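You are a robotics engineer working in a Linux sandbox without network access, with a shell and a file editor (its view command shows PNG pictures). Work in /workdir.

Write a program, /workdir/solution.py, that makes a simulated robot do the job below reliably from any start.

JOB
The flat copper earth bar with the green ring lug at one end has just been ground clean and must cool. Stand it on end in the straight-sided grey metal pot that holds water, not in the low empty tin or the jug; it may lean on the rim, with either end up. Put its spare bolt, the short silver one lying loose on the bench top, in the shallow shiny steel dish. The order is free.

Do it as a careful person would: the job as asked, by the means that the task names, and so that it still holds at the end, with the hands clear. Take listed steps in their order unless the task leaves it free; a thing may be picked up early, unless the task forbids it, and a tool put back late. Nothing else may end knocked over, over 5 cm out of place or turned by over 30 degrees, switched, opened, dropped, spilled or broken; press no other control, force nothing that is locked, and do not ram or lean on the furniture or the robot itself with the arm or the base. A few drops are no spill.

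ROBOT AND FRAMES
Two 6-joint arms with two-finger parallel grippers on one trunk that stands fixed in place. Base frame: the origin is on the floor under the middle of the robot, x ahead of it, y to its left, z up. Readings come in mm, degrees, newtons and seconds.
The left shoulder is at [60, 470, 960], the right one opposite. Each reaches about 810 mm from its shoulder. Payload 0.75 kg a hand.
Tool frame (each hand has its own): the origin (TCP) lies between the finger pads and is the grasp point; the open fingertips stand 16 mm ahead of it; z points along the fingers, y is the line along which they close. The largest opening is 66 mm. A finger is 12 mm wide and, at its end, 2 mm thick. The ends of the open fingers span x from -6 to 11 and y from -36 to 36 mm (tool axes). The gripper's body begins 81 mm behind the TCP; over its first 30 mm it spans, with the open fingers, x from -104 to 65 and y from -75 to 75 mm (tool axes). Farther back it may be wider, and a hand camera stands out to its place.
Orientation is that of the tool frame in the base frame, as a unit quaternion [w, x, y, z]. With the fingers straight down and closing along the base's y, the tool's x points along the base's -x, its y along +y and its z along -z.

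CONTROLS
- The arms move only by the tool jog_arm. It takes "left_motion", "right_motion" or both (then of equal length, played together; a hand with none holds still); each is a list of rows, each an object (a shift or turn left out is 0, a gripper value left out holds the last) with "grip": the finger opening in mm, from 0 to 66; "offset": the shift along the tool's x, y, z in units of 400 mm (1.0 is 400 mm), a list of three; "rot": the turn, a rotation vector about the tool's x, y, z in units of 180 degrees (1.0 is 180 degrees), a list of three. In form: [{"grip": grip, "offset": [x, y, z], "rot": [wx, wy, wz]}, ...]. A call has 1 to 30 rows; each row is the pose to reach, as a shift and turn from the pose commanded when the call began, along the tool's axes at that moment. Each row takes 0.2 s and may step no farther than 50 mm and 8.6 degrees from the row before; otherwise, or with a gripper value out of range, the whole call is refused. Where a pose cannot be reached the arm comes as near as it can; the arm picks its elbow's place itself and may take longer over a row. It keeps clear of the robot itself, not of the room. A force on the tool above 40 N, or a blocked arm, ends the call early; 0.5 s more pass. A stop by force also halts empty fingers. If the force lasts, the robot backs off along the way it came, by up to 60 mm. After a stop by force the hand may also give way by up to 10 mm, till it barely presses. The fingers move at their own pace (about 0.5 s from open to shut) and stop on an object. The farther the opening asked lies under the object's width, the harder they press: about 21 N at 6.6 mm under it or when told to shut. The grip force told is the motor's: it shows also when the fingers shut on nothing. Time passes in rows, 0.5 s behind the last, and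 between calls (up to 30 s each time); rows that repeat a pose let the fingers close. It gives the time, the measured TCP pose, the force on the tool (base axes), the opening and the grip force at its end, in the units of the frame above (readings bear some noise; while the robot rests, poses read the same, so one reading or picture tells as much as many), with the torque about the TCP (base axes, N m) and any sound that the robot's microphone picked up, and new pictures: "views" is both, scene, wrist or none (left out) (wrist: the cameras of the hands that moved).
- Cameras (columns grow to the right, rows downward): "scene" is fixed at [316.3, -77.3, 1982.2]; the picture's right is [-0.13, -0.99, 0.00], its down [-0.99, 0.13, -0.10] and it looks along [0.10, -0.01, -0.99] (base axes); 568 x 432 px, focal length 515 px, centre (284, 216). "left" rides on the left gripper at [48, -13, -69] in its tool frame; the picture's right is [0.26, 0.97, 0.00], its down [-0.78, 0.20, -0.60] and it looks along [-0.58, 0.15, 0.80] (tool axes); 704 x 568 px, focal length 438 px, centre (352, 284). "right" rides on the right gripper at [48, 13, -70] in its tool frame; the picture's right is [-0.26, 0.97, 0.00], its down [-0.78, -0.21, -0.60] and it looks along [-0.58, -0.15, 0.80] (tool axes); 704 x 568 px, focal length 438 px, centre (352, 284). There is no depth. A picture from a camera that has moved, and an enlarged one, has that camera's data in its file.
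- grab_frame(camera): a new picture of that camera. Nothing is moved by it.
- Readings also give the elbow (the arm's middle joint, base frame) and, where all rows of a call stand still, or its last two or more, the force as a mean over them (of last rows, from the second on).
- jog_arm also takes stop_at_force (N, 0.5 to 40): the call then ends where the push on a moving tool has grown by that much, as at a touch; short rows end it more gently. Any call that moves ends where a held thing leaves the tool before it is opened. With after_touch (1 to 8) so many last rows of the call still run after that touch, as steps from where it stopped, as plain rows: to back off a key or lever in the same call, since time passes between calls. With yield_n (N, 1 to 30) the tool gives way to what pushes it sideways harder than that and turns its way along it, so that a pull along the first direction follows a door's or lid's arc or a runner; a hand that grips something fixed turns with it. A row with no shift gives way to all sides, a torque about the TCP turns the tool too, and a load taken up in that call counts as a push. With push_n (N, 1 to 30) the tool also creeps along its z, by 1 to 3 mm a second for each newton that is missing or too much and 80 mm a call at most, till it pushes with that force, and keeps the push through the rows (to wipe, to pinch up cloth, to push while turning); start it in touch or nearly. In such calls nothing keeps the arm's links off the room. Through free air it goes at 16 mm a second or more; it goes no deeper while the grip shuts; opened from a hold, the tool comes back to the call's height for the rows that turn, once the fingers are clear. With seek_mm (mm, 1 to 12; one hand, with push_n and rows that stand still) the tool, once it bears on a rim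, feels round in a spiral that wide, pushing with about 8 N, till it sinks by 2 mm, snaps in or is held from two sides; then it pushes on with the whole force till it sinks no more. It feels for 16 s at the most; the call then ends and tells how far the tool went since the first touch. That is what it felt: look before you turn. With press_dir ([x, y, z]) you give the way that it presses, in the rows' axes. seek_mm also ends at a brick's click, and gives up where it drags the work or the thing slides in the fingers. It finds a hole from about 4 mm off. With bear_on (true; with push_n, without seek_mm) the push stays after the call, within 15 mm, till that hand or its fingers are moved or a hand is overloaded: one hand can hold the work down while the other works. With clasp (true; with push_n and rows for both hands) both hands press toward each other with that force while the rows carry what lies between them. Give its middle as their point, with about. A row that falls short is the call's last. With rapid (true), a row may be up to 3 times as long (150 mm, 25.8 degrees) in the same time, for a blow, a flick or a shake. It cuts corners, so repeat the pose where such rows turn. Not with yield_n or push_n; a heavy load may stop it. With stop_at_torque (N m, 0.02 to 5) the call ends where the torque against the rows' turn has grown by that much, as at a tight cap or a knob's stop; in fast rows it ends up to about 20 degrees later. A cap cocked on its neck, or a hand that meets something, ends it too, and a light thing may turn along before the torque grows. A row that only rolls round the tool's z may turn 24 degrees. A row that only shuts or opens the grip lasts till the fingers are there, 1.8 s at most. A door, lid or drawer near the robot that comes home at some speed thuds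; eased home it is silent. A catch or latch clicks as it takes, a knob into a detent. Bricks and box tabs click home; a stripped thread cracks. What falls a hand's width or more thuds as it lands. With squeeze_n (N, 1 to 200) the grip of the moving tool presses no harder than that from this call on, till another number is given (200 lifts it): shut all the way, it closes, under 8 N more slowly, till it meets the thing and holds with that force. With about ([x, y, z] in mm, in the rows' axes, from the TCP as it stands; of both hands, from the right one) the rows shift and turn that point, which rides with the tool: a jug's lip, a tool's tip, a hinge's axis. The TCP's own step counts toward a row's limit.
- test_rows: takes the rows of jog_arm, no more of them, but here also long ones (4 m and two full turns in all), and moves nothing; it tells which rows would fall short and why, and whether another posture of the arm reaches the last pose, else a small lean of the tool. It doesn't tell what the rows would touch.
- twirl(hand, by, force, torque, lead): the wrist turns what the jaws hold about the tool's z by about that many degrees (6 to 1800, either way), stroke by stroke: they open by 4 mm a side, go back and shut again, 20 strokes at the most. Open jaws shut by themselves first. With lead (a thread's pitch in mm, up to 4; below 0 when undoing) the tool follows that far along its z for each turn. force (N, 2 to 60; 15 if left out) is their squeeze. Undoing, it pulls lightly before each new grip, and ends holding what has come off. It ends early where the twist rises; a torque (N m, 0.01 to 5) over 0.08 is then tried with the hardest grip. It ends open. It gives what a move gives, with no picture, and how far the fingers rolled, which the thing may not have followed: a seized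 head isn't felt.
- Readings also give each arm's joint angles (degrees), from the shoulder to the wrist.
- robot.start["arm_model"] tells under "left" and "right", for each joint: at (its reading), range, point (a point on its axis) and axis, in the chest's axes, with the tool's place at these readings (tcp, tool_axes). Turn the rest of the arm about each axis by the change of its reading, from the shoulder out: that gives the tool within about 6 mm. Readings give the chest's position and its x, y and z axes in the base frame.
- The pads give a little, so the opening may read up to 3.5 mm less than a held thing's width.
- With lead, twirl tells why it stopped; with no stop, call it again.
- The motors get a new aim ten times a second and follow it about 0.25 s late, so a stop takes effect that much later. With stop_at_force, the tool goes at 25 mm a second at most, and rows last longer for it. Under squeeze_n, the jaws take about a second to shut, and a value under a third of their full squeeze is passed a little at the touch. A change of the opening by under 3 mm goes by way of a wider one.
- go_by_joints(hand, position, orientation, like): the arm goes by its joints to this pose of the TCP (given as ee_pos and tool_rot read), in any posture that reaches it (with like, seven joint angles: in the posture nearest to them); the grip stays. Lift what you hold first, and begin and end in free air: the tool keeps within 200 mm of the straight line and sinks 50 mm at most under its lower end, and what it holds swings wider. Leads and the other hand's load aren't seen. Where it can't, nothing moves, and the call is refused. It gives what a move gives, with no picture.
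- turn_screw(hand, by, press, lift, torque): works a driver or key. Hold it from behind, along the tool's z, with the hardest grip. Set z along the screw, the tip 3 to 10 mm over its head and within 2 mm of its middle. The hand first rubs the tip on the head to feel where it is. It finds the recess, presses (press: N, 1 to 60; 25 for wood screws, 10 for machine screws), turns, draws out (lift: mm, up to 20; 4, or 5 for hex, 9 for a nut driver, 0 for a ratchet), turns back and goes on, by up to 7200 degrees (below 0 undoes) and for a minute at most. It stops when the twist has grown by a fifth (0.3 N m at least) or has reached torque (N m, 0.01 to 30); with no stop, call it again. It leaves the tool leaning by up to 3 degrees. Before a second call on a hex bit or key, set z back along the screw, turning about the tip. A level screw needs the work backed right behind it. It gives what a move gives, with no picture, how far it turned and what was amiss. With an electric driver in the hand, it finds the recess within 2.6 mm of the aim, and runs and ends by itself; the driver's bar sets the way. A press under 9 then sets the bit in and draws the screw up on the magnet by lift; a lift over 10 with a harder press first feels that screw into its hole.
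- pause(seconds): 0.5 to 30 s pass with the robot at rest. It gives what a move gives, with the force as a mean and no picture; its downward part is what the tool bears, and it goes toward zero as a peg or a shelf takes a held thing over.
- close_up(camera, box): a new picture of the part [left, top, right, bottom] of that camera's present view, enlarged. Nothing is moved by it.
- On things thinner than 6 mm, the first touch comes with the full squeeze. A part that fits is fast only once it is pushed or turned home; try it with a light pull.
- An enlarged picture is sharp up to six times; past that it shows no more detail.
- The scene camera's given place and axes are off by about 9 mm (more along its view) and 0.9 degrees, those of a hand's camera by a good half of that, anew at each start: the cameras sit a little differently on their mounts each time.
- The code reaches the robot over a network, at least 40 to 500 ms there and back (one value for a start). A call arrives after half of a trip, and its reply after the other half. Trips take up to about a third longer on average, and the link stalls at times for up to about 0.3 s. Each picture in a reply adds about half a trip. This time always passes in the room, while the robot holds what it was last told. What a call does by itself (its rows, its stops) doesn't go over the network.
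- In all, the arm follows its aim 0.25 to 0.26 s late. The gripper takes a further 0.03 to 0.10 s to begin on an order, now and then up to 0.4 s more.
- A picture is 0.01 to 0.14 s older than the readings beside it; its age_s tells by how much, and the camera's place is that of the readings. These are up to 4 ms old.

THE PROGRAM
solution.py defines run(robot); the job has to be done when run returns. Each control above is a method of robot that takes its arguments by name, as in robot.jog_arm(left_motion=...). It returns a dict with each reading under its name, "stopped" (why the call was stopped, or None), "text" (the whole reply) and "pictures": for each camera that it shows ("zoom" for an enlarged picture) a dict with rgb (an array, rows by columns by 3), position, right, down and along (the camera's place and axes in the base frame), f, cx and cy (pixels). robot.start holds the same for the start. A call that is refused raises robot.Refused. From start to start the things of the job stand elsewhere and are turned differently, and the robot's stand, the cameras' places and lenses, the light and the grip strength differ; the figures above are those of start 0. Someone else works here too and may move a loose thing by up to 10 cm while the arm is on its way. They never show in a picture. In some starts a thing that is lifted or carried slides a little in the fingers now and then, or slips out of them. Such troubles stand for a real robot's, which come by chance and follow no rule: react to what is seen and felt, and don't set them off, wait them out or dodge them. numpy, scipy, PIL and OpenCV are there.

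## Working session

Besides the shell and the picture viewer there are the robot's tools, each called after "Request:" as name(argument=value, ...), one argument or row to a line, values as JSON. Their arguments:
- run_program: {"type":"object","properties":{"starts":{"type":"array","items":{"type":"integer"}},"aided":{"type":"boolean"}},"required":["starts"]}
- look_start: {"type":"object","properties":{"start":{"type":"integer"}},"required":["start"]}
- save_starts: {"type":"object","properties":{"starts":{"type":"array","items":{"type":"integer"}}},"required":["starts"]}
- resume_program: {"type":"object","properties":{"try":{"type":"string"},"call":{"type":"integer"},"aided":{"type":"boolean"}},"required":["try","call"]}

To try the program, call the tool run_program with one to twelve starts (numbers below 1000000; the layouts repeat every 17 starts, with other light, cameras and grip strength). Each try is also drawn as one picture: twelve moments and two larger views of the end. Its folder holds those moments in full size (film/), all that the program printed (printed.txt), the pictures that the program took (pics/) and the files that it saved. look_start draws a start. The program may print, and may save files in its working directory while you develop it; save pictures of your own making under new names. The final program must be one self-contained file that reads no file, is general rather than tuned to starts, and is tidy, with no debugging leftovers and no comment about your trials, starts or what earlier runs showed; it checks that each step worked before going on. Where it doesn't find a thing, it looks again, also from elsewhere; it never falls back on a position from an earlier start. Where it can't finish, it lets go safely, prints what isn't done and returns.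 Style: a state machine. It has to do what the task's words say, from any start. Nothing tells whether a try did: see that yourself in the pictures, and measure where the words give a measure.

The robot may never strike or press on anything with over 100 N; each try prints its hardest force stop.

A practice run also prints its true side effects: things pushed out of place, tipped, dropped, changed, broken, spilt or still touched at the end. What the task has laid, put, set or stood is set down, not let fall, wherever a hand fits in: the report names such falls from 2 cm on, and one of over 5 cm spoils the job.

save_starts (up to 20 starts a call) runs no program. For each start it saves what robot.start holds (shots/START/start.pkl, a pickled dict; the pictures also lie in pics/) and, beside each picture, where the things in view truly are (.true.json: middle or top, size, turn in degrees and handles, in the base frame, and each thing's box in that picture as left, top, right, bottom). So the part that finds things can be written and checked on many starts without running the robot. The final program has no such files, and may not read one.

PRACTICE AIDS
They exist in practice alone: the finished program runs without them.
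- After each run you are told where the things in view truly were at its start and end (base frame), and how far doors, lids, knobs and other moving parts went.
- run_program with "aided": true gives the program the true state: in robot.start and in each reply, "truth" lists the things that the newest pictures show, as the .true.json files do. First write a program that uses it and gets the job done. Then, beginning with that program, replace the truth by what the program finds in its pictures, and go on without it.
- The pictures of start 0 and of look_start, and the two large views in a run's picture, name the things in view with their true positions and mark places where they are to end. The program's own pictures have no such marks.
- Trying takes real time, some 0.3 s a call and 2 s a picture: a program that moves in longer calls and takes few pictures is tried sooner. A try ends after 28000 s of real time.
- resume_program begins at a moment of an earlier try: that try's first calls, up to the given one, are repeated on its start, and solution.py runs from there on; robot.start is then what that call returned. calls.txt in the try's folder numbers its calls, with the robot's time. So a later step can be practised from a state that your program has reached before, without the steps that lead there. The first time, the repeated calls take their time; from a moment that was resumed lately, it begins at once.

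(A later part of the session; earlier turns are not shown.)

```bash
cd /workdir && cat src/f_job.py
```

```text
# ---------------------------------------------------------------- the job

Piece = namedtuple("Piece", "target in_place opening widths")
PIECES = {"bolt": Piece("dish", bolt_in_dish, 28.0, (5, 21)), "bar": Piece("pot", bar_in_pot, 36.0, (13.5, 22))}
MOST_TRIES, MOST_SEARCHES, MOST_SETBACKS = 8, 3, 20
CARRY_Z = BENCH_Z + 280
AWKWARD = 60


class Job:
    """A state machine: each state is a method that returns the next state, or None at the end.

    survey -> pick_bolt -> place_bolt -> survey
    survey -> pick_bar -> turn_bar -> place_bar -> survey
    pick_bar -> move_bar -> back_off, where the bar's plain end cannot be got at
    survey -> search, where the fixed camera misses something
    survey -> lay_down, where what is held cannot be put in its place
    any setback -> back_off -> survey
    """

    def __init__(self, robot):
        self.robot = robot
        self.hands = [Hand(robot, "left"), Hand(robot, "right")]
        self.hand, self.name, self.source = self.hands[0], None, None
        self.scene, self.map, self.things = None, [], {}
        self.set_down, self.done = set(), set()
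        self.tries, self.searches = Counter(), Counter()
        self.setbacks = self.setbacks_at_pick = 0

    def run(self):
        state = self.survey
        while state and self.setbacks < 2 * MOST_SETBACKS:
            note("==", state.__name__)  #DEV
            try:
                state = state()
            except Setback as setback:
                print(f"{state.__name__}: {setback}")
                note("SETBACK", setback)  #DEV
                self.setbacks += 1
                state = self.back_off
        for name, piece in PIECES.items():
            if name not in self.done:
                print(f"NOT DONE: the {name} is not seen in the {piece.target}.")
            elif name not in self.set_down:
                print(f"NOT DONE AS ASKED: the {name} is in the {piece.target}, but it fell in and was not set down.")
            else:
                print(f"The {name} is in the {piece.target}.")

    # -------- looking and deciding

    def close_up(self, centre):
        """An enlarged picture of the fixed camera; it also sharpens the map there."""
        scene = self.scene
        half = 150 * scene.f / ((centre - scene.p) @ scene.R[:, 2]) * scene.size / scene.size[1]
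        middle = np.clip(scene.project(centre), half, scene.size - half)
        box = np.r_[middle - half, middle + half].round().astype(int).tolist()
        self.map.append(View(self.robot.close_up(camera="scene", box=box)["pictures"]["zoom"]))
        return self.map[-1]

    def locate(self, name):
        """The thing as the fixed camera shows it, or None."""
        search, least = FINDERS[name]
        for rough in search(self.without_vessels(self.scene), *WORK_AREA, 1.8)[:3]:
            if rough.score > 0.65 * least:
                thing = find_near(name, self.without_vessels(self.close_up(rough.centre)), rough.centre, 25)
                if thing:
                    return thing
        return None

    def vessels(self):
        return [(vessel, self.things[name].centre) for name, vessel in VESSELS.items() if self.things[name]]

    def without_vessels(self, view):
        """A copy of a view with the vessels found so far painted over."""
        view = copy(view)
        for vessel, centre in self.vessels():
            view.paint_over([centre + (radius + 2) * along(angle) + z * UP for angle in np.arange(0, 360, 15) * DEG
                             for radius, z in ((vessel.foot_radius, 0), (vessel.radius, vessel.height))])
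        return view

    def missing(self):
        needed = [PIECES[self.name].target] + ([] if self.hand.holding else [self.name])
        return [name for name in needed if not self.things[name]]

    def check_in_place(self, name, view):
        """Whether the view shows a piece that has been handled in its vessel."""
        target = self.things[PIECES[name].target]
        seen = bool(target and self.tries[name] and PIECES[name].in_place(view, target))
        if seen:
            self.done.add(name)
        return seen

    def survey(self):
        """Look the bench over with the fixed camera, check what is in place and choose the next piece."""
        for hand in self.hands:
            hand.park()
        self.scene = View(self.robot.grab_frame(camera="scene")["pictures"]["scene"])
        self.map, self.things, loose = [self.scene], dict.fromkeys(FINDERS), []
        for name, piece in PIECES.items():
            self.things[piece.target] = self.locate(piece.target)
            if self.hand.holding != name and not (self.check_in_place(name, self.map[-1]) and name in self.set_down):
                loose.append(name)
        for name in loose:
            self.things[name] = self.locate(name)
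            if self.things[name]:
                self.done.discard(name)
        self.map = [self.without_vessels(view) for view in self.map]
        waiting = [name for name in PIECES if name not in self.done and self.setbacks < MOST_SETBACKS
                   and self.tries[name] < MOST_TRIES and self.searches[name] < MOST_SEARCHES]
        if self.hand.holding:
            if self.name not in waiting or self.setbacks - self.setbacks_at_pick > 3:
                return self.lay_down
        elif waiting:
            self.name = min(waiting, key=lambda name: self.searches[name])
        else:
            return None
        return self.search if self.missing() else self.next_step()

    def next_step(self):
        if self.hand.holding:
            return self.place_bolt if self.name == "bolt" else self.turn_bar
        self.tries[self.name] += 1
        stops = [self.things[name].centre for name in (self.name, PIECES[self.name].target)]
        self.hand = min(self.hands, key=lambda hand: max(apart(hand.shoulder, stop) for stop in stops))
        return self.pick_bolt if self.name == "bolt" else self.pick_bar

    def search(self):
        """Look for what is missing from close by, with the camera of each free hand."""
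        free = [hand for hand in self.hands if not hand.holding]
        for hand in sorted(free, key=lambda hand: hand is not self.hand):
            for y, tilt in product((440, 270, 90), (-10 * DEG, 15 * DEG)):
                spot = np.array([400, y * np.sign(hand.shoulder[1]), BENCH_Z + 230])
                hand.move(hand.within_reach(Pose(spot, tool_axes(0, tilt))))
                view = hand.look(self.map, 70)
                middle = view.on_level(view.size * [0.5, 0.3], BENCH_Z)
                for name in self.missing():
                    self.things[name] = find_near(name, self.without_vessels(view), middle, 170, 1.2)
                if not self.missing():
                    hand.park()
                    return self.next_step()
            hand.park()
        self.searches[self.name] += 1
        print(f"search: the {' and the '.join(self.missing())} cannot be found")
        return self.survey

    def back_off(self):
        for hand in self.hands:
            height = (CARRY_Z if hand.holding == "bar" else BENCH_Z + 190) - hand.pose.p[2]
            if height > 20:
                hand.rise(height)
        return self.survey

    # -------- picking up

    def look_at_piece(self, thing, near):
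        """The lying piece as the hand's camera shows it, from overhead or from near."""
        if near:
            found = trace_again(self.name, self.hand.look(self.map), thing)
        else:
            self.map.insert(0, self.without_vessels(self.hand.look(self.map, 70)))
            found = find_near(self.name, self.map[0], thing.centre, 20, strictness=0.85)
        if not found or apart(found.centre, thing.centre) > (10 if near else 20):
            raise Setback(f"the {self.name} is not where it was")
        return found

    def grasp(self, thing, offsets, dislike):
        return choose_grasp(self.hand, thing, PIECES[self.name].opening, self.vessels(), offsets, dislike)

    def end_grasp(self, bar):
        """A grasp near the bar's plain end. Fingers that point toward that end lose the bar as it swings."""
        def dislike(_, facing_ring, tilt):
            toward_ring = tilt if facing_ring else -tilt
            return (0 if facing_ring else 20) + abs(toward_ring - 10) / 2 + min(toward_ring, 0) ** 2 / 3

        return self.grasp(bar, [BAR_INSET - BAR_LENGTH / 2], dislike)

    def pinch(self, grasp):
        """Bring the open fingers down round the lying piece and shut them."""
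        hand, name, piece, thing = self.hand, self.name, PIECES[self.name], self.things[self.name]
        heading = thing.yaw + grasp.turn

        def above(height):
            return tips_at(thing.centre + grasp.offset * along(thing.yaw) + height * UP, tool_axes(heading, grasp.tilt))

        note("grasp", np.degrees(grasp[2:]), grasp.cost, grasp.offset, hand.room(above(0)), clearance(above(0), piece.opening, self.vessels()))  #DEV
        overhead = thing.centre - (68 if name == "bar" else 25) * along(heading) + 170 * UP
        hand.move(hand.within_reach(Pose(overhead, tool_axes(heading, 0))))
        thing = self.look_at_piece(thing, near=False)
        hand.move(above(45), 20, grip=piece.opening)
        for height in (16, 6, 6):
            thing = self.look_at_piece(thing, near=True)
            if height > 6 or np.linalg.norm(hand.pose.p - above(height).p) > 5:
                hand.nudge(above(height))
        note("miss", hand.pose.p - above(6).p)  #DEV
        if not hand.lower_to_touch(hand.pose.p[2] - above(0).p[2], 5):
            raise Setback(f"the fingers do not get down beside the {name}")
        hand.squeeze()
        if not piece.widths[0] < hand.opening < piece.widths[1]:
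            hand.let_go(piece.opening)
            raise Setback(f"the fingers have not shut on the {name}")
        hand.holding = name
        self.set_down.discard(name)
        self.source, self.setbacks_at_pick = (thing.centre, heading), self.setbacks

    def pick_bolt(self):
        self.pinch(self.grasp(self.things["bolt"], [3.5], lambda offset, facing_head, tilt: abs(tilt - 10) / 2))
        self.hand.rise(100)
        return self.place_bolt

    def pick_bar(self):
        """Pinch the bar's edges near its plain end, so lightly that it swings upright as it is lifted."""
        grasp = self.end_grasp(self.things["bar"])
        if grasp.cost > AWKWARD:
            return self.move_bar
        self.pinch(grasp)
        hand, (_, heading) = self.hand, self.source
        axes = tool_axes(heading, 23 * DEG if np.cos(grasp.turn) > 0 else grasp.tilt)
        carry = hand.within_reach(Pose(np.r_[hand.pose.p[:2], CARRY_Z], axes))
        hand.squeeze(5)
        hand.rise(175, 10)
        hand.move(carry, 15, 3 * DEG)
        hand.squeeze()
        return self.turn_bar

    def move_bar(self):
        """Take the bar near its middle and move it, just over the bench, to a bare and handier place."""
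        hand, bar = self.hand, self.things["bar"]
        steps = [length * along(angle) for length in (40, 70, 100) for angle in np.arange(0, 360, 20) * DEG]
        costs = [self.end_grasp(bar._replace(centre=bar.centre + step)).cost + np.linalg.norm(step) / 10 + 600 * share
                 for step, share in zip(steps, clutter(self.scene, bar, steps))]
        step = steps[np.argmin(costs)]
        note("move", step, min(costs))  #DEV
        self.pinch(self.grasp(bar, (-20, 0, 20, 40), lambda offset, facing_ring, tilt: abs(offset) / 2 + abs(tilt - 5)))
        start = hand.pose
        try:
            hand.move(raised(start, 20), 10)
            hand.move(Pose(start.p + step + 20 * UP, start.R), 10)
            hand.lower_to_touch(hand.pose.p[2] - start.p[2], 8)
        finally:
            hand.let_go(PIECES["bar"].opening)
        return self.back_off

    # -------- putting in place

    def find_target(self, view):
        name = PIECES[self.name].target
        found = trace_vessel(VESSELS[name], view, self.things[name])
        if not found:
            raise Setback(f"the {name} is not where it was")
        return found

    def release(self, gap, doubt):
        """Lower the held piece till the vessel's floor, about `gap` below, bears it, and open the fingers."""
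        piece = PIECES[self.name]
        if not self.hand.lower_to_touch(gap, doubt):
            raise Setback(f"the {self.name} does not get down to the floor of the {piece.target}")
        if self.name == "bar": self.hand.camera()  #DEV
        self.hand.let_go(piece.opening)
        self.set_down.add(self.name)

    def place_bolt(self):
        """Look at the dish from beside it, then come in low over its rim and set the bolt down."""
        hand, dish = self.hand, self.things["dish"]
        approach = azimuth(dish.centre - hand.pose.p)

        def at(short, height, heading, tilt):
            point = dish.centre - short * along(approach) + (DISH.floor + height) * UP
            return tips_at(point, tool_axes(heading, tilt))

        def cost(way):
            poses = at(105, 112, way[0], 20 * DEG), at(0, 0, *way)
            free = min(clearance(pose, PIECES["bolt"].opening, self.vessels()) for pose in poses)
            return (abs(way[1] / DEG - 10) + 5 * abs(wrap(way[0] - hand.outward(dish.centre)))
                    + shortfall(min(map(hand.room, poses)), 40) + 5 * shortfall(free, 25))

        heading, tilt = min(product(approach + np.arange(-20, 41, 20) * DEG, np.arange(0, 31, 10) * DEG), key=cost)
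        note("place", np.degrees([heading - approach, tilt]), cost((heading, tilt)))  #DEV
        hand.move(at(105, 112, heading, 20 * DEG), 25)
        dish = self.find_target(hand.look(self.map, 50))
        hand.move(at(15, 42, heading, tilt), 20)
        dish = self.find_target(hand.look(self.map))
        hand.nudge(at(0, 14, heading, tilt))
        self.release(hand.pose.p[2] - at(0, 0, heading, tilt).p[2], 10)
        hand.rise(60)
        axes = tool_axes(heading, tilt - 10 * DEG)
        hand.move(hand.within_reach(Pose(dish.centre + axes @ [25, 0, -135], axes)), 25)
        self.check_in_place("bolt", hand.look(self.map, 50))
        return self.survey

    def look_past_bar(self):
        """A picture in the map with the held bar left out, and how that lies in the fingers."""
        local = self.hand.camera()
        hold = find_hold(local)
        if not hold:
            raise Setback("the bar is not seen in the fingers")
        for corners in (STRIP_CORNERS, RING_CORNERS):
            local.hide(hold.points(corners))
        return self.hand.look(self.map, 50, local), hold

    def turn_bar(self):
        """Turn the hand so that its camera looks down past the bar, and let the bar hang down there."""
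        hand = self.hand
        turn = choose_stance(hand, self.things["pot"], 12 * DEG).turn
        spot = hand.within_reach(Pose(np.r_[hand.pose.p[:2], CARRY_Z], FINGERS_DOWN)).p
        hand.move(Pose(spot, tool_axes(hand.outward(spot) + turn, -35 * DEG)), 20, 6 * DEG)
        for force in (7, 5, 3, 2):
            if self.look_past_bar()[1].bend > 5 * DEG:
                break
            hand.squeeze(force, 6)
            hand.squeeze()
        return self.place_bar

    def place_bar(self):
        hand, pot = self.hand, self.things["pot"]

        def above(height):
            return standing(hand, hold, pot, stance, height)

        _, hold = self.look_past_bar()
        stance = choose_stance(hand, pot, hold.bend)
        note("place", np.degrees(stance), round(hand.room(above(30))))  #DEV
        hand.move(above(ENTRY_HEIGHT), 20)
        for height in (75, 30, 10):
            view, hold = self.look_past_bar()
            pot = self.find_target(view)
            hand.nudge(above(height))
        self.release(hand.pose.p[2] - above(0).p[2], 9)
        note("miss", hand.pose.p - above(0).p)  #DEV
        hand.move(hand.within_reach(Pose(hand.pose.p - 60 * hand.pose.R[:, 2] + 50 * UP, hand.pose.R)), 15)
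        self.check_in_place("bar", hand.look(self.map, 50))
        return self.survey

    def lay_down(self):
        """Put what is held back where it lay; the bar is stood on its ring and swung down about it."""
        hand, (centre, heading) = self.hand, self.source
        ahead, length = (BAR_LENGTH / 2, BAR_LENGTH - BAR_INSET) if self.name == "bar" else (0, 0)

        def swung(lean, height):
            point = centre + (ahead - length * np.sin(lean)) * along(heading) + (length * np.cos(lean) + height) * UP
            options = [tips_at(point, tool_axes(heading, tilt * DEG)) for tilt in (15, 25, 5, -5)]
            return max(options, key=lambda pose: min(hand.room(pose), 20))

        hand.move(hand.within_reach(swung(30 * DEG, 130)), 25)
        hand.look(self.map, 50)
        hand.move(swung(30 * DEG, 20), 15)
        hand.squeeze(5)
        for lean in np.arange(45, 91, 15) * DEG:
            hand.move(swung(lean, 10), 10)
        hand.look(self.map)
        hand.lower_to_touch(hand.pose.p[2] - swung(90 * DEG, 0).p[2], 10)
        hand.let_go(PIECES[self.name].opening)
        return self.back_off


def run(robot):
    Job(robot).run()
```

```bash
cd /workdir && cat src/a_geom.py src/b_view.py
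```

```text
"""Stand the copper earth bar in the quench pot and put its spare bolt in the steel dish.

The fixed camera's picture of the bench is the map. Each picture of a hand camera is matched to the
wood grain of that map, which tells where the fingers truly are. Lengths are in mm, angles in radians.
"""
from collections import Counter, namedtuple
from copy import copy
from functools import partial
from itertools import product

import cv2
import numpy as np
from scipy.ndimage import map_coordinates, maximum_filter1d
from scipy.optimize import least_squares, minimize
from scipy.signal import fftconvolve
from scipy.spatial.transform import Rotation

Pose = namedtuple("Pose", "p R")
Thing = namedtuple("Thing", "centre yaw score")
Vessel = namedtuple("Vessel", "radius foot_radius height floor circles")

BENCH_Z = 860.0
WORK_AREA = (np.array([270.0, -600.0]), np.array([720.0, 600.0]))
POT = Vessel(47.5, 47.5, 100, 4, circles=((45.3, 99, 1.0), (43, 62, 0.3)))
DISH = Vessel(75, 64, 42, 13, circles=((73.5, 40, 1.0), (62, 14, 1.0)))
VESSELS = {"pot": POT, "dish": DISH}
BAR_LENGTH, BAR_WIDTH, RING_RADIUS = 172.0, 18.0, 12.5
BOLT_LENGTH, BOLT_WIDTH = 55.0, 10.0

UP = np.array([0.0, 0.0, 1.0])
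FINGERS_DOWN = np.diag([-1.0, 1.0, -1.0])
DEG = np.pi / 180


# ---------------------------------------------------------------- geometry

def rotation(vector):
    return Rotation.from_rotvec(vector).as_matrix()


def rotation_vector(matrix):
    return Rotation.from_matrix(matrix).as_rotvec()


def wrap(angle):
    return (angle + np.pi) % (2 * np.pi) - np.pi


def along(yaw):
    return np.array([np.cos(yaw), np.sin(yaw), 0.0])


def azimuth(vector):
    return np.arctan2(vector[1], vector[0])


def apart(a, b):
    """Level distance between two points."""
    return np.hypot(a[0] - b[0], a[1] - b[1])


def raised(pose, height):
    return Pose(pose.p + height * UP, pose.R)


def close(a, b):
    """Whether two poses differ by no more than the soft joints may lag."""
    return np.linalg.norm(a.p - b.p) < 30 and np.linalg.norm(rotation_vector(a.R.T @ b.R)) < 8 * DEG


def tool_axes(heading, tilt):
    """Tool with its -x side toward the heading and its fingers tilted from straight down toward it."""
    return rotation(heading * UP) @ rotation([0, -tilt, 0]) @ FINGERS_DOWN


def placed(shape, x, y, yaw):
    """Points of a flat shape, turned by yaw and moved to (x, y)."""
    c, s = np.cos(yaw), np.sin(yaw)
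    return np.stack([x + c * shape[..., 0] - s * shape[..., 1], y + s * shape[..., 0] + c * shape[..., 1]], -1)


def climb(score, start, steps):
    """The nearest peak of a score, and its height."""
    start, steps = np.asarray(start, float), np.asarray(steps, float)
    simplex = np.vstack([np.zeros(len(start)), np.eye(len(start))])
    best = minimize(lambda d: -score(start + d * steps), simplex[0], method="Nelder-Mead",
                    options={"initial_simplex": simplex, "xatol": 0.03, "fatol": 1e-4})
    return start + best.x * steps, -best.fun


# ---------------------------------------------------------------- pictures

def blur(image, sigma):
    if sigma < 6:
        return cv2.GaussianBlur(image, (0, 0), sigma)
    size = image.shape[1::-1]
    small = cv2.resize(image, [max(int(3 * s / sigma), 2) for s in size], interpolation=cv2.INTER_AREA)
    return cv2.resize(cv2.GaussianBlur(small, (0, 0), 3), size)


def disc(radius):
    return cv2.getStructuringElement(cv2.MORPH_ELLIPSE, (2 * int(radius) + 1,) * 2)


def sample(image, pixels):
    return map_coordinates(image, [pixels[..., 1], pixels[..., 0]], order=1, mode="nearest")


class Grid:
    """A level raster over a part of the bench."""

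    def __init__(self, low, high, step):
        self.low, self.step = np.array(low[:2], float), step
        self.shape = tuple(np.ceil((np.array(high[:2]) - self.low) / step).astype(int)[::-1])

    def points(self, z):
        rows, cols = np.indices(self.shape)
        return np.dstack([self.low[0] + cols * self.step, self.low[1] + rows * self.step, np.full(self.shape, z)])

    def to_xy(self, pixels):
        return self.low + np.asarray(pixels, float) * self.step

    def to_pixels(self, xy):
        return (np.asarray(xy, float)[..., :2] - self.low) / self.step

    def distances(self, centre):
        return np.linalg.norm(self.points(0)[..., :2] - centre[:2], axis=2)

    def offsets(self, radius):
        """The x and y offsets of the cells of a filter kernel."""
        n = int(radius / self.step) + 1
        return np.mgrid[-n:n + 1, -n:n + 1][::-1] * self.step

    def peaks(self, score, spacing, most):
        score = score.astype(np.float32)
        rows, cols = np.nonzero((score >= cv2.dilate(score, disc(spacing / self.step))) & (score > 0))
        order = np.argsort(-score[rows, cols])[:most]
        return [(self.to_xy([cols[i], rows[i]]), float(score[rows[i], cols[i]])) for i in order]


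class View:
    """A picture with the place of its camera."""

    def __init__(self, picture):
        self.rgb = np.ascontiguousarray(picture["rgb"][..., :3])
        self.size = np.array(self.rgb.shape[1::-1])
        self.f = float(picture["f"])
        self.centre = np.array([picture["cx"], picture["cy"]], float) - 0.5
        u, _, vt = np.linalg.svd(np.column_stack([picture["right"], picture["down"], picture["along"]]))
        self.p, self.R = np.array(picture["position"], float), u @ vt
        red = blur(self.rgb[..., 0], 1.0)
        dark = cv2.morphologyEx((red < 0.42 * np.percentile(red, 85)).astype(np.uint8), cv2.MORPH_OPEN, disc(5))
        self.lit = 1.0 - cv2.dilate(dark, disc(4)).astype(np.float32)
        self.clear = np.ones_like(self.lit)

    def moved(self, p, R):
        other = copy(self)
        other.p, other.R = p, R
        return other

    def covered(self, corners):
        """A mask of what a convex body with these corners covers."""
        hull = cv2.convexHull(np.clip(self.project(corners), -1e4, 1e4).round().astype(np.int32))
        return cv2.fillConvexPoly(np.zeros(self.lit.shape, np.uint8), hull, 1)

    def hide(self, corners):
        """Leave out what the body covers."""
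        self.clear = self.clear * (1 - cv2.dilate(self.covered(corners), disc(4)))
        self.lit = self.lit * self.clear

    def paint_over(self, corners):
        """Paint the body over in the colour of what is round it; no grain is looked for there."""
        covered = self.covered(corners)
        around = (cv2.dilate(covered, disc(15)) > covered) & (self.lit > 0)
        if around.any():
            self.rgb = np.where(covered[..., None], np.median(self.rgb[around], 0).astype(np.uint8), self.rgb)
        self.lit = self.lit * (1 - cv2.dilate(covered, disc(4)))

    def project(self, points):
        local = (np.asarray(points, float) - self.p) @ self.R
        return self.centre + self.f * local[..., :2] / np.maximum(local[..., 2:], 1e-3)

    def on_level(self, pixels, z):
        flat = (np.asarray(pixels, float) - self.centre) / self.f
        rays = np.concatenate([flat, np.ones_like(flat[..., :1])], -1) @ self.R.T
        return self.p + rays * (z - self.p[2]) / np.minimum(rays[..., 2:], -1e-3)

    def flatten(self, grid, z):
        """The logarithms of the colours as they lie on level z, where they are seen, and where well lit."""
        points = grid.points(z)
        pixels = self.project(points).astype(np.float32)
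        seen, lit = (cv2.remap(mask, pixels, None, cv2.INTER_LINEAR) > 0.9 for mask in (self.clear, self.lit))
        shrink = grid.step * self.f / np.linalg.norm(points[seen].mean(0) - self.p) if seen.any() else 1
        image = blur(self.rgb, 0.4 * shrink) if shrink > 1.2 else self.rgb
        rgb = cv2.remap(image, pixels, None, cv2.INTER_LINEAR, borderMode=cv2.BORDER_REPLICATE)
        return np.log(rgb.astype(np.float32) + 10), seen, lit


def tints(logs):
    """Red over green, and green over blue."""
    return np.dstack([logs[..., 0] - logs[..., 1], logs[..., 1] - logs[..., 2]])


def wood_tint(tint):
    """The commonest of the warm tints in a list."""
    if len(tint) < 10:
        return np.zeros(2, np.float32)
    warmth = tint.sum(1)
    low, high = np.percentile(warmth, [55, 85])
    wood = np.median(tint[(warmth >= low) & (warmth <= high)], 0)
    for _ in range(3):
        wood = np.average(tint, 0, np.exp(-((tint - wood) ** 2).sum(1) / 0.05 ** 2) + 1e-9)
    return wood.astype(np.float32)


class Top:
    """A view laid flat on one level, its colours told as differences from the wood around."""

    def __init__(self, view, grid, z):
        self.grid = grid
        logs, self.seen, self.lit = view.flatten(grid, z)
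        tint, light = tints(logs), logs.mean(2)
        tint -= wood_tint(tint[::3, ::3][self.lit[::3, ::3]])
        weight = (np.maximum(np.exp(-(tint ** 2).sum(2) / 0.08 ** 2) - 0.15, 0) * self.lit).astype(np.float32)
        share = blur(weight, 35 / grid.step)
        tint -= blur(tint * weight[..., None], 35 / grid.step) / (share[..., None] + 0.03)
        self.red, self.yellow = tint[..., 0] * self.seen, tint[..., 1] * self.seen
        self.bright = (light - blur(light * weight, 35 / grid.step) / (share + 1e-6)) * (share > 0.01)
        self.steel = np.clip(np.minimum(-1.3 * self.red, -self.yellow) / 0.09, 0, 1)
        self.not_wood = np.clip((np.hypot(self.red, self.yellow) - 0.03) / 0.09, ~self.seen, 1)

    def at(self, image, xy):
        return sample(image, self.grid.to_pixels(xy))

    def colours_at(self, xy):
        return np.stack([self.at(self.red, xy), 0.7 * self.at(self.yellow, xy), 0.3 * self.at(self.bright, xy)], -1)

    def mean(self, image, where):
        return cv2.filter2D(image.astype(np.float32), -1, (where / where.sum()).astype(np.float32))

    def ring_mean(self, image, inner, outer):
        radius = np.hypot(*self.grid.offsets(outer))
        return self.mean(image, (radius >= inner) & (radius <= outer))


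# ---------------------------------------------------------------- matching a hand's picture to the map

def grain(view, grid, coarse):
    """The wood's pattern on the bench top, freed of light and shade, and where it is valid."""
    logs, _, lit = view.flatten(grid, BENCH_Z)
    valid = lit.astype(np.float32)

    def smooth(image, mm):
        return cv2.GaussianBlur(image * valid, (0, 0), mm / grid.step) / (
            cv2.GaussianBlur(valid, (0, 0), mm / grid.step) + 1e-4)

    level = logs.mean(2)
    band = (smooth(level, grid.step) - smooth(level, coarse)) * valid
    return np.tanh(band / np.sqrt(smooth(band * band, 1.5 * coarse) + 1e-4) / 1.5), valid


def match_patches(seen, seen_valid, known, known_valid, half, reach):
    """Pairs of cells (seen column, row, known column, row) around which two patterns agree."""
    def vertex(before, best, after):
        return 0.5 * (after - before) / max(2 * best - before - after, 1e-6)

    known = cv2.copyMakeBorder(known, reach, reach, reach, reach, cv2.BORDER_CONSTANT)
    stride = max(int(np.sqrt(seen_valid.sum() / 300)), int(0.4 * half))
    pairs = []
    for r, c in product(*(range(half, n - half, stride) for n in seen.shape)):
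        box = np.s_[r - half:r + half + 1, c - half:c + half + 1]
        if seen_valid[box].mean() < 0.75 or known_valid[box].mean() < 0.3:
            continue
        area = known[r - half:r + half + 2 * reach + 1, c - half:c + half + 2 * reach + 1]
        score = cv2.matchTemplate(area, seen[box], cv2.TM_CCOEFF_NORMED)
        _, best, _, (x, y) = cv2.minMaxLoc(score)
        if best > 0.4 and 0 < x < 2 * reach and 0 < y < 2 * reach:
            pairs.append([c, r, c + x - reach + vertex(*score[y, x - 1:x + 2]),
                          r + y - reach + vertex(*score[y - 1:y + 2, x])])
    return np.array(pairs).reshape(-1, 4)


def footprint(view):
    """Corners of the part of the bench top that the view shows clearly and from near by."""
    rows, cols = np.nonzero(view.lit[::8, ::8])
    points = view.on_level(np.c_[cols, rows] * 8, BENCH_Z)[:, :2]
    height = view.p[2] - BENCH_Z
    points = points[np.linalg.norm(points - view.p[:2], axis=1) < min(2.5 * height + 40, height + 170)]
    return (points.min(0), points.max(0)) if len(points) > 100 else None


def register(guess, bench_map, doubt):
    """The view with its camera moved to where its wood grain fits the map, or None if it fits nowhere."""
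    scale = np.clip((guess.p[2] - BENCH_Z) / 200, 0.5, 1.3)
    stages = scale * np.array([[2.5, 14, 32, doubt, 6], [1.5, 9, 24, 12, 2.5], [1.0, 6, 18, 5, 1.0]])
    view, change = guess, np.zeros(6)

    def shifted(x):
        return guess.moved(guess.p + x[:3], rotation(x[3:]) @ guess.R)

    for step, coarse, half, reach, tolerance in stages:
        box = footprint(view)
        if box is None:
            return None
        grid = Grid(box[0] - reach, box[1] + reach, step)
        known, known_valid = np.zeros((2, *grid.shape), np.float32)
        for part in bench_map:
            pattern, valid = grain(part, grid, coarse)
            known, known_valid = np.where(valid > 0, pattern, known), np.maximum(known_valid, valid)
        pairs = match_patches(*grain(view, grid, coarse), known, known_valid, int(half / step), int(reach / step))
        if len(pairs) < 15:
            return None
        here, there = grid.to_xy(pairs[:, :2]), grid.to_xy(pairs[:, 2:])
        pixels = view.project(np.c_[here, np.full(len(here), BENCH_Z)])
        good = cv2.estimateAffinePartial2D(here, there, ransacReprojThreshold=1.5 * tolerance + 1)[1].ravel() > 0

        def misses(x):
            return shifted(x).on_level(pixels, BENCH_Z)[:, :2] - there

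        for _ in range(3):
            change = least_squares(lambda x: np.r_[misses(x)[good].ravel() * 2 / tolerance, x[:3] / 20, x[3:] / 0.06],
                                   change, loss="cauchy", x_scale=[1] * 3 + [0.005] * 3).x
            good = np.linalg.norm(misses(change), axis=1) < 1.5 * tolerance
        if good.sum() < 15:
            return None
        view = shifted(change)
    register.info = (len(good), int(good.sum()))  #DEV
    return view if good.mean() > 0.55 else None


def finger_corners(side, opening, length):
    """Corners of the last part of a finger, in the tool frame."""
    return np.array([[x, side * (opening / 2 + y), 16 - back] for back in (0, length)
                     for x in (9 + 0.2 * back, -0.7 - 0.35 * back) for y in (0.1 * back - 0.5, 1.8 + 0.44 * back)])


def finger_outline(opening):
    """Short pieces of the fingers' outline as the hand camera sees it, in the tool frame."""
    pieces = []
    for side in (-1, 1):
        corners = finger_corners(side, opening, 27)
        for edge, count in (([5, 1], 14), ([0, 2], 8), ([2, 6], 14)):
            a, b = corners[edge][::-side]
            t = np.linspace(0.1, 0.9, count)[:, None]
            pieces.append(np.stack([a + t * (b - a), a + (t + 0.01) * (b - a)], 1))
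    return np.concatenate(pieces)


def fit_mount(view, opening):
    """How far a camera (given in the tool frame) sits off its stated place, and how well the fingers fit."""
    outline = finger_outline(opening)
    red = view.rgb[..., 0].astype(np.float32) + 10

    def contrast(shifts, image, gap):
        pixels = view.project(outline[None] - np.atleast_2d(shifts)[:, None, None])
        ahead = pixels[:, :, 1] - pixels[:, :, 0]
        normal = ahead[..., ::-1] * [1, -1] / np.linalg.norm(ahead, axis=-1, keepdims=True)
        outer, inner = (sample(image, pixels[:, :, 0] + g * normal) for g in (gap, -gap))
        return (np.clip(outer - inner, -0.5, 1.0) - np.clip(inner - 4.6, 0, 1)).mean(1)

    steps = np.arange(-15, 15.1, 1.5)
    shifts = np.array(list(product(steps, steps, np.arange(-15, 19, 3.0))))
    soft, sharp = np.log(blur(red, 2)), blur(red, 0.8) / 100 + 3.5
    shift = shifts[contrast(shifts, soft, 5).argmax()]
    shift, _ = climb(lambda x: contrast(x, soft, 2.5)[0], shift, [1, 1, 1])
    shift, _ = climb(lambda x: contrast(x, sharp, 1.0)[0], shift, [1, 1, 1])
    return shift, contrast(shift, blur(np.log(red), 1), 3)[0]
```

```bash
cd /workdir && cat src/c_find.py src/e_hand.py
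```

```text
# ---------------------------------------------------------------- finding the things

def ranked(things):
    return sorted(things, key=lambda thing: -thing.score)


def edge_field(view, grid, z):
    """The edges on level z as complex numbers (strength up to 1, twice their normal's angle), and where seen."""
    logs, seen, _ = view.flatten(grid, z)
    layers = blur(np.dstack([logs.mean(2), 1.5 * (logs[..., 0] - logs[..., 2])]), 0.8)
    gy, gx = np.gradient(layers, grid.step, axis=(0, 1))
    return ((gx + 1j * gy) ** 2).sum(2) / ((gx ** 2 + gy ** 2).sum(2) + 0.03 ** 2) * seen, seen


def circle_score(view, grid, radius, z):
    """For each centre, how well the edges on level z follow a circle of that radius (1 at the most)."""
    field, seen = edge_field(view, grid, z)
    dx, dy = grid.offsets(radius + 5)
    weight = np.exp(-0.5 * ((np.hypot(dx, dy) - radius) / max(1.5, grid.step)) ** 2)
    weight /= weight.sum()
    shown = np.maximum(fftconvolve(seen, weight, "same"), 0.55)
    return fftconvolve(field, weight * np.exp(-2j * np.arctan2(dy, dx)), "same").real / shown


def vessel_score(vessel, view, grid):
    """For each centre, how well the edges follow the vessel's rim and its water line or floor."""
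    return np.average([circle_score(view, grid, radius, BENCH_Z + z) for radius, z, _ in vessel.circles], 0,
                      [weight for _, _, weight in vessel.circles])


def find_vessel(vessel, view, low, high, step):
    """Round vessels of the right size and height that show bright bare steel or water inside."""
    grid = Grid(low - vessel.radius, high + vessel.radius, step)
    top = Top(view, grid, BENCH_Z + vessel.height)
    coloured = top.ring_mean(np.maximum(1 - 1.5 * top.steel, 0) * top.seen, 0, 0.85 * vessel.radius)
    dark = top.ring_mean(top.seen & ~top.lit, 0, 0.5 * vessel.radius)
    xy = grid.points(0)[..., :2]
    score = vessel_score(vessel, view, grid) * (1 - 0.5 * np.maximum(coloured, dark)) * ((xy > low) & (xy < high)).all(2)
    return [Thing(np.r_[xy, BENCH_Z], 0.0, s) for xy, s in grid.peaks(score, 20, 3)]


def trace_vessel(vessel, view, thing):
    """The vessel in a view that shows only a part of it; None unless the best fit far around is where it stood."""
    grid = Grid(thing.centre - 110 - vessel.radius, thing.centre + 110 + vessel.radius, 1.2)
    for xy, score in grid.peaks(vessel_score(vessel, view, grid) * (grid.distances(thing.centre) < 110), 20, 1):
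        note("find", "pot" if vessel is POT else "dish", [(xy.round(), 0, round(score, 2))])  #DEV
        if score > 0.1 and apart(xy, thing.centre) < 25:
            return Thing(np.r_[xy, BENCH_Z], 0.0, score)
    return None


def outline(*sides):
    """Points and outward normals along straight sides, each given as (from, to, normal, points)."""
    points = np.concatenate([np.linspace(a, b, n) for a, b, _, n in sides])
    return points, np.concatenate([np.tile(normal, (n, 1)) for _, _, normal, n in sides]).astype(float)


BOLT_OUTLINE = outline(((-25, 5), (18, 5), (0, 1), 15), ((-25, -5), (18, -5), (0, -1), 15),
                       ((-27.5, -2), (-27.5, 2), (-1, 0), 2), ((27.5, -6), (27.5, 6), (1, 0), 4),
                       ((23, 8.5), (26, 8.5), (0, 1), 2), ((23, -8.5), (26, -8.5), (0, -1), 2))
BAR_OUTLINE = outline(((-84, 9), (58, 9), (0, 1), 25), ((-84, -9), (58, -9), (0, -1), 25),
                      ((-86, -6), (-86, 6), (-1, 0), 6), ((86, -3), (86, 3), (1, 0), 3),
                      ((71, 12.5), (76, 12.5), (0, 1), 3), ((71, -12.5), (76, -12.5), (0, -1), 3))


def fit_bolt(top, place):
    """The bolt's outline moved from a rough place (x, y, yaw toward the head) onto the edges of the steel."""
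    points, normals = BOLT_OUTLINE

    def contrast(x):
        inner, outer = (top.at(top.steel, placed(points + gap * normals, *x)) for gap in (-2.5, 2.5))
        return (inner - outer).mean()

    place, score = climb(contrast, place, [1.5, 1.5, 0.06])
    return Thing(np.r_[place[:2], BENCH_Z], place[2], score)


def find_bolt(view, low, high, step):
    """Short steel rods with a head, with bare wood round them and not part of a larger piece of steel."""
    top = Top(view, Grid(low - 45, high + 45, step), BENCH_Z + 8)
    offsets = np.dstack(top.grid.offsets(41))
    yaws, scores = np.arange(0, 180, 12) * DEG, []
    for yaw in yaws:
        u, v = np.abs(placed(offsets, 0, 0, -yaw)).transpose(2, 0, 1)
        body = ((u < 26) & (v < 4.5)) * (1 + (u > 16))
        around = ((u < 28) & (v > 10) & (v < 16)) + 2 * ((u > 32) & (u < 41) & (v < 6))
        scores.append(top.mean(top.steel, body) - 1.1 * top.mean(top.not_wood, around))
    solid = cv2.morphologyEx((top.steel > 0.8).astype(np.uint8), cv2.MORPH_OPEN, disc(2 / step))
    _, pieces = cv2.connectedComponents(solid)
    areas = (np.bincount(pieces.ravel(), solid.ravel()) * step ** 2)[pieces]
    scores, found = np.array(scores), []
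    for xy, alone in top.grid.peaks(scores.max(0), 20, 4):
        col, row = top.grid.to_pixels(xy).round().astype(int)
        yaw = yaws[scores[:, row, col].argmax()]
        bolt = ranked(fit_bolt(top, np.r_[xy, yaw + turn]) for turn in (0, np.pi))[0]
        size = top.at(areas, placed(0.5 * BOLT_OUTLINE[0], *bolt.centre[:2], bolt.yaw)).max() / (BOLT_LENGTH * BOLT_WIDTH)
        found.append(bolt._replace(score=(2 * bolt.score + alone) / 3 * np.interp(size, (1.7, 2.7), (1, 0.7))))
    return ranked(found)


def fit_bar(top, place):
    """The bar's outline moved from a rough place (x, y, yaw toward the ring) onto the edges near it."""
    points, normals = BAR_OUTLINE
    lit = top.lit.astype(np.float32)

    def contrast(x, gap):
        inner, outer = (placed(points + g * normals, *x) for g in (-gap, gap))
        shown = top.at(lit, inner) * top.at(lit, outer)
        return np.tanh(np.linalg.norm(top.colours_at(inner) - top.colours_at(outer), axis=1) / 0.15) * shown, shown

    for gap in (3, max(1.5, 0.8 * top.grid.step)):
        place, _ = climb(lambda x: contrast(x, gap)[0].mean(), place, [1.5, 1.5, 0.015])
    edges, shown = contrast(place, 2.5)
    return Thing(np.r_[place[:2], BENCH_Z], place[2], edges.sum() / max(shown.sum(), 0.3 * len(shown)))


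def ring_score(top):
    """For each place, how much it looks like the middle of the bar's green ring."""
    green = np.clip(np.minimum(top.yellow, 0) - top.red, -0.1, 0.5) * top.lit
    return top.ring_mean(green, 6, 12) - top.ring_mean(np.maximum(green, 0), 15, 21)


def find_bar(view, low, high, step):
    """Green rings with a strip running from them that differs from the wood on both its sides."""
    top = Top(view, Grid(low - 100, high + 100, step), BENCH_Z + 4)
    strip = np.dstack(np.meshgrid(np.arange(-156, -14, 4.0), [-14, -6, -3, 0, 3, 6, 14]))
    yaws, found = np.arange(0, 360, 1.0) * DEG, []
    for ring, score in top.grid.peaks(ring_score(top), 15, 4):
        colours = top.colours_at(placed(strip, *ring, yaws[:, None, None]))
        left, inner, right = colours[:, 0], np.median(colours[:, 1:-1], 1), colours[:, -1]
        ridge = np.linalg.norm(inner - (left + right) / 2, axis=2) - np.linalg.norm(left - right, axis=2) / 2
        ridge = np.tanh(ridge / 0.08).mean(1)
        peaks = (ridge >= maximum_filter1d(ridge, 31, mode="wrap")) & (ridge > max(0.6 * ridge.max(), 0.15))
        for yaw in yaws[peaks & (score > 0.08)]:
            bar = fit_bar(top, np.r_[ring - (BAR_LENGTH / 2 - RING_RADIUS) * along(yaw)[:2], yaw])
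            found.append(bar._replace(score=bar.score * min(score / 0.16, 1)))
    return ranked(found)


Finder = namedtuple("Finder", "search least")
FINDERS = {"pot": Finder(partial(find_vessel, POT), 0.48), "dish": Finder(partial(find_vessel, DISH), 0.48),
           "bar": Finder(find_bar, 0.62), "bolt": Finder(find_bolt, 0.68)}


def find_near(name, view, centre, radius, step=0.8, strictness=1.0):
    """The named thing, if the view shows it within the radius of that place."""
    search, least = FINDERS[name]
    found = [thing for thing in search(view, centre[:2] - radius, centre[:2] + radius, step)
             if apart(thing.centre, centre) < radius]
    note("find", name, [(t.centre[:2].round(), round(np.degrees(t.yaw)), round(float(t.score), 2)) for t in found[:2]])  #DEV
    return found[0] if found and found[0].score >= strictness * least else None


def trace_again(name, view, thing):
    """The lying thing's outline fitted anew to a view from close by; None if it no longer fits."""
    fit, height = (fit_bolt, 8) if name == "bolt" else (fit_bar, 4)
    found = fit(Top(view, Grid(thing.centre - 110, thing.centre + 110, 0.7), BENCH_Z + height),
                np.r_[thing.centre[:2], thing.yaw])
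    note("again", found.centre - thing.centre, np.degrees(found.yaw - thing.yaw), found.score)  #DEV
    return found if found.score > 0.5 else None


def clutter(view, bar, steps):
    """For each step that the bar may be moved by, the share of the bench round its way that is not bare wood."""
    view = copy(view)
    view.paint_over(np.insert(placed(BAR_OUTLINE[0] + 4 * BAR_OUTLINE[1], *bar.centre[:2], bar.yaw), 2, BENCH_Z, 1))
    top = Top(view, Grid(bar.centre - 250, bar.centre + 250, 2.0), BENCH_Z)
    area = np.dstack(np.meshgrid(np.arange(-120, 121, 4.0), np.arange(-40, 41, 4.0)))
    return [np.mean([top.at(top.not_wood, placed(area, *(bar.centre + part * step)[:2], bar.yaw))
                     for part in (0.6, 1)]) for step in steps]


def bolt_in_dish(view, dish):
    """Whether the bolt's two straight sides show on the dish's floor."""
    grid = Grid(dish.centre - 65, dish.centre + 65, 0.8)
    field = edge_field(view, grid, BENCH_Z + DISH.floor + 7)[0] * (grid.distances(dish.centre) < 54)
    offsets, best = np.dstack(grid.offsets(27)), 0
    for yaw in np.arange(0, 180, 4) * DEG:
        u, v = placed(offsets, 0, 0, -yaw).transpose(2, 0, 1)
        across = -(field * np.exp(-2j * yaw)).real
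        sides = [np.exp(-0.5 * (v - side * 0.45 * BOLT_WIDTH) ** 2) * (abs(u) < 23) for side in (-1, 1)]
        best = max(best, np.minimum(*(cv2.filter2D(across, -1, side / side.sum()) for side in sides)).max())
    note("bolt_in_dish", best)  #DEV
    return best > 0.47


def bar_in_pot(view, pot):
    """Whether copper rises out of the pot's mouth, with the green ring nowhere outside it."""
    top = Top(view, Grid(pot.centre - 150, pot.centre + 150, 1.0), BENCH_Z + POT.height)
    distance = top.grid.distances(pot.centre)
    note("bar_in_pot", (top.red[distance < POT.radius] > 0.08).sum(), ring_score(top)[distance > POT.radius + 25].max())  #DEV
    return (top.red[distance < POT.radius] > 0.08).sum() > 40 and ring_score(top)[distance > POT.radius + 25].max() < 0.14


# ---------------------------------------------------------------- one arm

class Setback(Exception):
    """A step did not work; the bench has to be looked over again."""


class Hand:
    """One arm. Poses are true ones, in the map; `shift` and `twist` hold the readings' error."""

    WRIST, UPPER_ARM, FOREARM = 200.0, 305.8, 300.0

    def __init__(self, robot, side):
        self.robot, self.side = robot, side
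        self.shoulder = np.add(robot.start["arm_model"][side]["point"][1], robot.start["chest position"])
        self.shift, self.twist = np.zeros(3), np.eye(3)
        self.mounts, self.margin = [], 0
        self.holding = None
        self.take(robot.start)
        self.order = self.read

    def take(self, reply):
        w, x, y, z = reply[self.side + "_tool_rot"]
        self.read = Pose(np.array(reply[self.side + "_ee_pos"], float), Rotation.from_quat([x, y, z, w]).as_matrix())
        self.opening = reply[self.side + "_grip_width"]
        self.reply = reply

    @property
    def pose(self):
        return Pose(self.read.p + self.shift, self.twist @ self.read.R)

    def as_read(self, pose):
        return Pose(pose.p - self.shift, self.twist.T @ pose.R)

    def outward(self, point):
        return azimuth(point - self.shoulder)

    def room(self, pose):
        """About how many mm the arm is from its nearest limit or singular posture at this pose."""
        wrist = pose.p - self.shift - self.WRIST * pose.R[:, 2] - self.shoulder
        reach = np.linalg.norm(wrist)
        cosine = (reach ** 2 + self.FOREARM ** 2 - self.UPPER_ARM ** 2) / (2 * reach * self.FOREARM)
        rise = np.arcsin(wrist[2] / reach) - np.arccos(min(cosine, 1))
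        x, y, z = (np.cos(rise) * along(azimuth(wrist)) + np.sin(rise) * UP) @ pose.R
        pitch, spin = np.arccos(z) / DEG, abs(np.arctan2(y, -x)) / DEG
        return min(598 - reach, 4 * (123 - pitch), 3 * (pitch - 15), 3 * (168 - spin)) - self.margin

    def within_reach(self, pose):
        """The pose, drawn toward the shoulder as far as the arm needs."""
        inward = -along(self.outward(pose.p))
        options = [Pose(pose.p + d * inward, pose.R) for d in range(0, 200, 10)]
        return max(options, key=lambda option: min(self.room(option), 10))

    def path(self, a, b, step, turn):
        """Poses on the straight way from a to b that turn the way round which the wrist allows."""
        def split(pose):
            _, _, z, w = Rotation.from_matrix(pose.R @ FINGERS_DOWN).as_quat()
            radial = self.outward(pose.p - self.WRIST * pose.R[:, 2])
            heading = radial + wrap(2 * np.arctan2(z, w) - radial)
            return np.r_[pose.p, heading, rotation_vector(pose.R @ FINGERS_DOWN @ rotation(-heading * UP))]

        start, change = split(a), split(b) - split(a)
        count = int(max(np.linalg.norm(change[:3]) / step, (abs(change[3]) + np.linalg.norm(change[4:])) / turn)) + 1
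        return [Pose(x[:3], rotation(x[4:]) @ rotation(x[3] * UP) @ FINGERS_DOWN)
                for x in start + change * np.linspace(0, 1, count + 1)[1:, None]]

    def play(self, poses, grip=None, **options):
        """Command these poses (as the arm reads them), one a row."""
        for first in range(0, len(poses), 30):
            part = poses[first:first + 30]
            rows = [{"offset": (self.order.R.T @ (pose.p - self.order.p) / 400).tolist(),
                     "rot": (rotation_vector(self.order.R.T @ pose.R) / np.pi).tolist()} for pose in part]
            if grip is not None:
                rows[0]["grip"] = float(grip)
            try:
                self.take(self.robot.jog_arm(**{self.side + "_motion": rows}, **options))
            except self.robot.Refused as refusal:
                raise Setback(f"the {self.side} arm refused to move: {refusal}") from refusal
            fell_short = "short" in self.reply["text"]
            self.order = self.read if self.reply["stopped"] or fell_short else part[-1]
            trace(self)  #DEV
            if self.holding and self.opening < 1.5:
                lost, self.holding = self.holding, None
                raise Setback(f"the {lost} has slipped out of the fingers")
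            if self.reply["stopped"]:
                raise Setback(f"the {self.side} arm was stopped: {self.reply['stopped']}")
            if fell_short and not close(self.read, poses[-1]):
                self.margin = min(self.margin + 10, 40)
                raise Setback(f"the {self.side} arm does not reach where it was sent")

    def move(self, target, step=35, turn=7.5 * DEG, **options):
        self.play(self.path(self.order, self.as_read(target), step, turn), **options)

    def nudge(self, target, step=12, **options):
        """Move by just what is missing to the target, so that the joints' lag is made up for."""
        goal = self.as_read(target)
        self.play(self.path(self.order, Pose(self.order.p + goal.p - self.read.p, goal.R @ self.read.R.T @ self.order.R),
                            step, 4 * DEG), **options)

    def rise(self, height, step=20, **options):
        self.move(self.within_reach(raised(self.pose, height)), step, **options)

    def squeeze(self, force=200, rows=3):
        self.play([self.order] * rows, 0, squeeze_n=force)

    def let_go(self, opening):
        self.holding = None
        self.play([self.order] * 4, opening, squeeze_n=200)

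    def lower_to_touch(self, gap, doubt):
        """Go down in small steps till the hand stops following, then take the pressure off.

        The touch is expected `gap` below, give or take `doubt`. Returns whether the hand got about that far.
        """
        heights = [self.read.p[2]]
        for _ in range(40):
            self.play([raised(self.order, -2)] * 2)
            heights.append(self.read.p[2])
            left = gap - (heights[0] - heights[-1])
            idle_steps = sum(height - heights[-1] < 1.2 for height in heights[:-1])
            pressing = self.reply[self.side + "_ft_force"][2] > 27
            if idle_steps >= (3 if left < doubt else 9) or pressing or left < -1.5 * doubt:
                break
        self.play([raised(self.order, 2 * idle_steps + 1)] * 2)
        note("touch", left)  #DEV
        return left < 1.6 * doubt

    def camera(self):
        """A new picture, with the camera's place in the tool frame and the fingers left out."""
        self.play([self.order], views="wrist")
        view = View(self.reply["pictures"][self.side])
        view = view.moved(self.read.R.T @ (view.p - self.read.p), self.read.R.T @ view.R)
        if not self.holding and len(self.mounts) < 4:
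            self.mounts.append(fit_mount(view, self.opening))
            note("mount", self.mounts[-1])  #DEV
        best = max(fit for _, fit in self.mounts)
        view.p = view.p + np.median([shift for shift, fit in self.mounts if fit >= min(best, 0.7 * best)], 0)
        for side in (-1, 1):
            view.hide(finger_corners(side, self.opening, 65))
        return view

    def look(self, bench_map, doubt=30, local=None):
        """A picture placed in the map; where it fits the map, it also corrects the hand's pose."""
        local = local or self.camera()
        guess = local.moved(self.pose.p + self.pose.R @ local.p, self.pose.R @ local.R)
        view = register(guess, bench_map, doubt) or register(guess, bench_map, 90) or guess
        R = view.R @ local.R.T
        shift, twist = view.p - R @ local.p - self.read.p, R @ self.read.R.T
        if abs(shift[2]) < 35 and np.linalg.norm(rotation_vector(twist)) < 16 * DEG:
            self.shift, self.twist = shift, twist
        else:
            view = guess
        note("look", "UNSURE" if view is guess else "", self.shift, np.degrees(rotation_vector(self.twist)), getattr(register, "info", None), "pose", self.pose.p)  #DEV
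        keep("view", (view, local, self.pose))  #DEV
        return view

    def park(self):
        """Stand beside the work, out of the fixed camera's way; what is held stays over the bench."""
        side = np.sign(self.shoulder[1])
        target = Pose(np.array([430, 450 * side, 1140] if self.holding else [280, 490 * side, 1160.0]), tool_axes(0, 0))
        if np.linalg.norm(self.order.p - target.p) > 30:
            self.play(self.path(self.order, target, 40, 7.5 * DEG), None if self.holding else 66)


# ---------------------------------------------------------------- choosing poses

ENTRY_HEIGHT = POT.height + 38
Grasp = namedtuple("Grasp", "cost offset turn tilt")
Stance = namedtuple("Stance", "turn entry_lean final_lean")


def hand_hull(opening):
    """Points on the outside of the fingers, the gripper's body and its camera, in the tool frame."""
    points = []
    for back in np.linspace(0, 97, 7):
        half = opening / 2 + 2 + 0.42 * back
        points += product((-1 - min(0.35 * back, 30), 9 + min(0.2 * back, 20)), (-half, 0, half), [16 - back])
    points += product(np.linspace(-104, 65, 8), np.linspace(-75, 75, 7), (-81, -111))
    points += product((45, 70), (-35, 0, 35), [-60])
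    return np.array(points)


def clearance(pose, opening, vessels):
    """Least distance from the hand to the walls of these vessels, each given with its centre."""
    points, least = pose.p + hand_hull(opening) @ pose.R.T, np.inf
    for vessel, centre in vessels:
        beside = np.hypot(*(points - centre)[:, :2].T) - vessel.radius
        beside *= np.sign(apart(pose.p, centre) - vessel.radius)
        over = points[:, 2] - BENCH_Z - vessel.height
        least = min(least, np.hypot(np.maximum(beside, 0), np.maximum(over, 0)).min())
    return least


def shortfall(value, wanted):
    return max(wanted - value, 0) ** 2 / wanted


def tips_at(point, axes):
    """The pose with these axes whose lowest fingertip edge is at the point."""
    x = 4.2 + np.clip(-axes[2, 0] / (8 * DEG), -1, 1) * 4.8
    return Pose(point - axes @ [x, 0, 16], axes)


def choose_grasp(hand, thing, opening, vessels, offsets, dislike):
    """How far from its middle to pinch a lying thing, at what turn from its yaw and at what tilt."""
    def rated(offset, turn, tilt):
        pose = tips_at(thing.centre + offset * along(thing.yaw), tool_axes(thing.yaw + turn, tilt))
        room = min(hand.room(pose), hand.room(raised(pose, 40)))
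        return Grasp(dislike(offset, np.cos(turn) > 0, tilt / DEG) + 200 * abs(np.sin(turn)) + shortfall(room, 40)
                     + 5 * shortfall(clearance(pose, opening, vessels), 30), offset, turn, tilt)

    turns = np.add.outer([0, 180], [0, -15, 15]).ravel() * DEG
    return min(rated(*way) for way in product(offsets, turns, np.arange(-20, 31, 10) * DEG))


def standing(hand, hold, pot, stance, height):
    """The hand's pose with the bar's foot so high over the pot's floor and its top leaning toward the arm.

    High up the foot is over the middle of the pot; low down the bar all but touches the rim.
    """
    heading = hand.outward(pot.centre) + stance.turn
    lean = np.interp(height, (30, ENTRY_HEIGHT), (stance.final_lean, stance.entry_lean))
    axes = tool_axes(heading, -lean - hold.bend)
    toward_rim = np.interp(height, (30, 75), (38 - (POT.height - POT.floor) * np.tan(stance.final_lean), 0))
    return Pose(pot.centre + toward_rim * along(heading) + (POT.floor + height) * UP - axes @ hold.foot, axes)


def choose_stance(hand, pot, bend):
    """From which side and at what lean to bring the bar into the pot: as upright as the arm's reach allows."""
    hold = Hold(bend, BAR_INSET, 5, 0, 0)
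    present_turn = wrap(azimuth(-hand.pose.R[:, 0]) - hand.outward(hand.pose.p))

    def cost(stance):
        room = min(hand.room(standing(hand, hold, pot, stance, height)) for height in (0, 30, 75, ENTRY_HEIGHT))
        return (abs(stance.entry_lean / DEG - 16) + 2 * stance.final_lean / DEG + shortfall(room, 50)
                + 5 * abs(stance.turn - present_turn))

    options = product(np.outer([-1, 1], np.arange(130, 161, 10)).ravel(), np.arange(16, 41, 4), (5, 20, 30))
    return min((Stance(*np.radians(option)) for option in options), key=cost)
```

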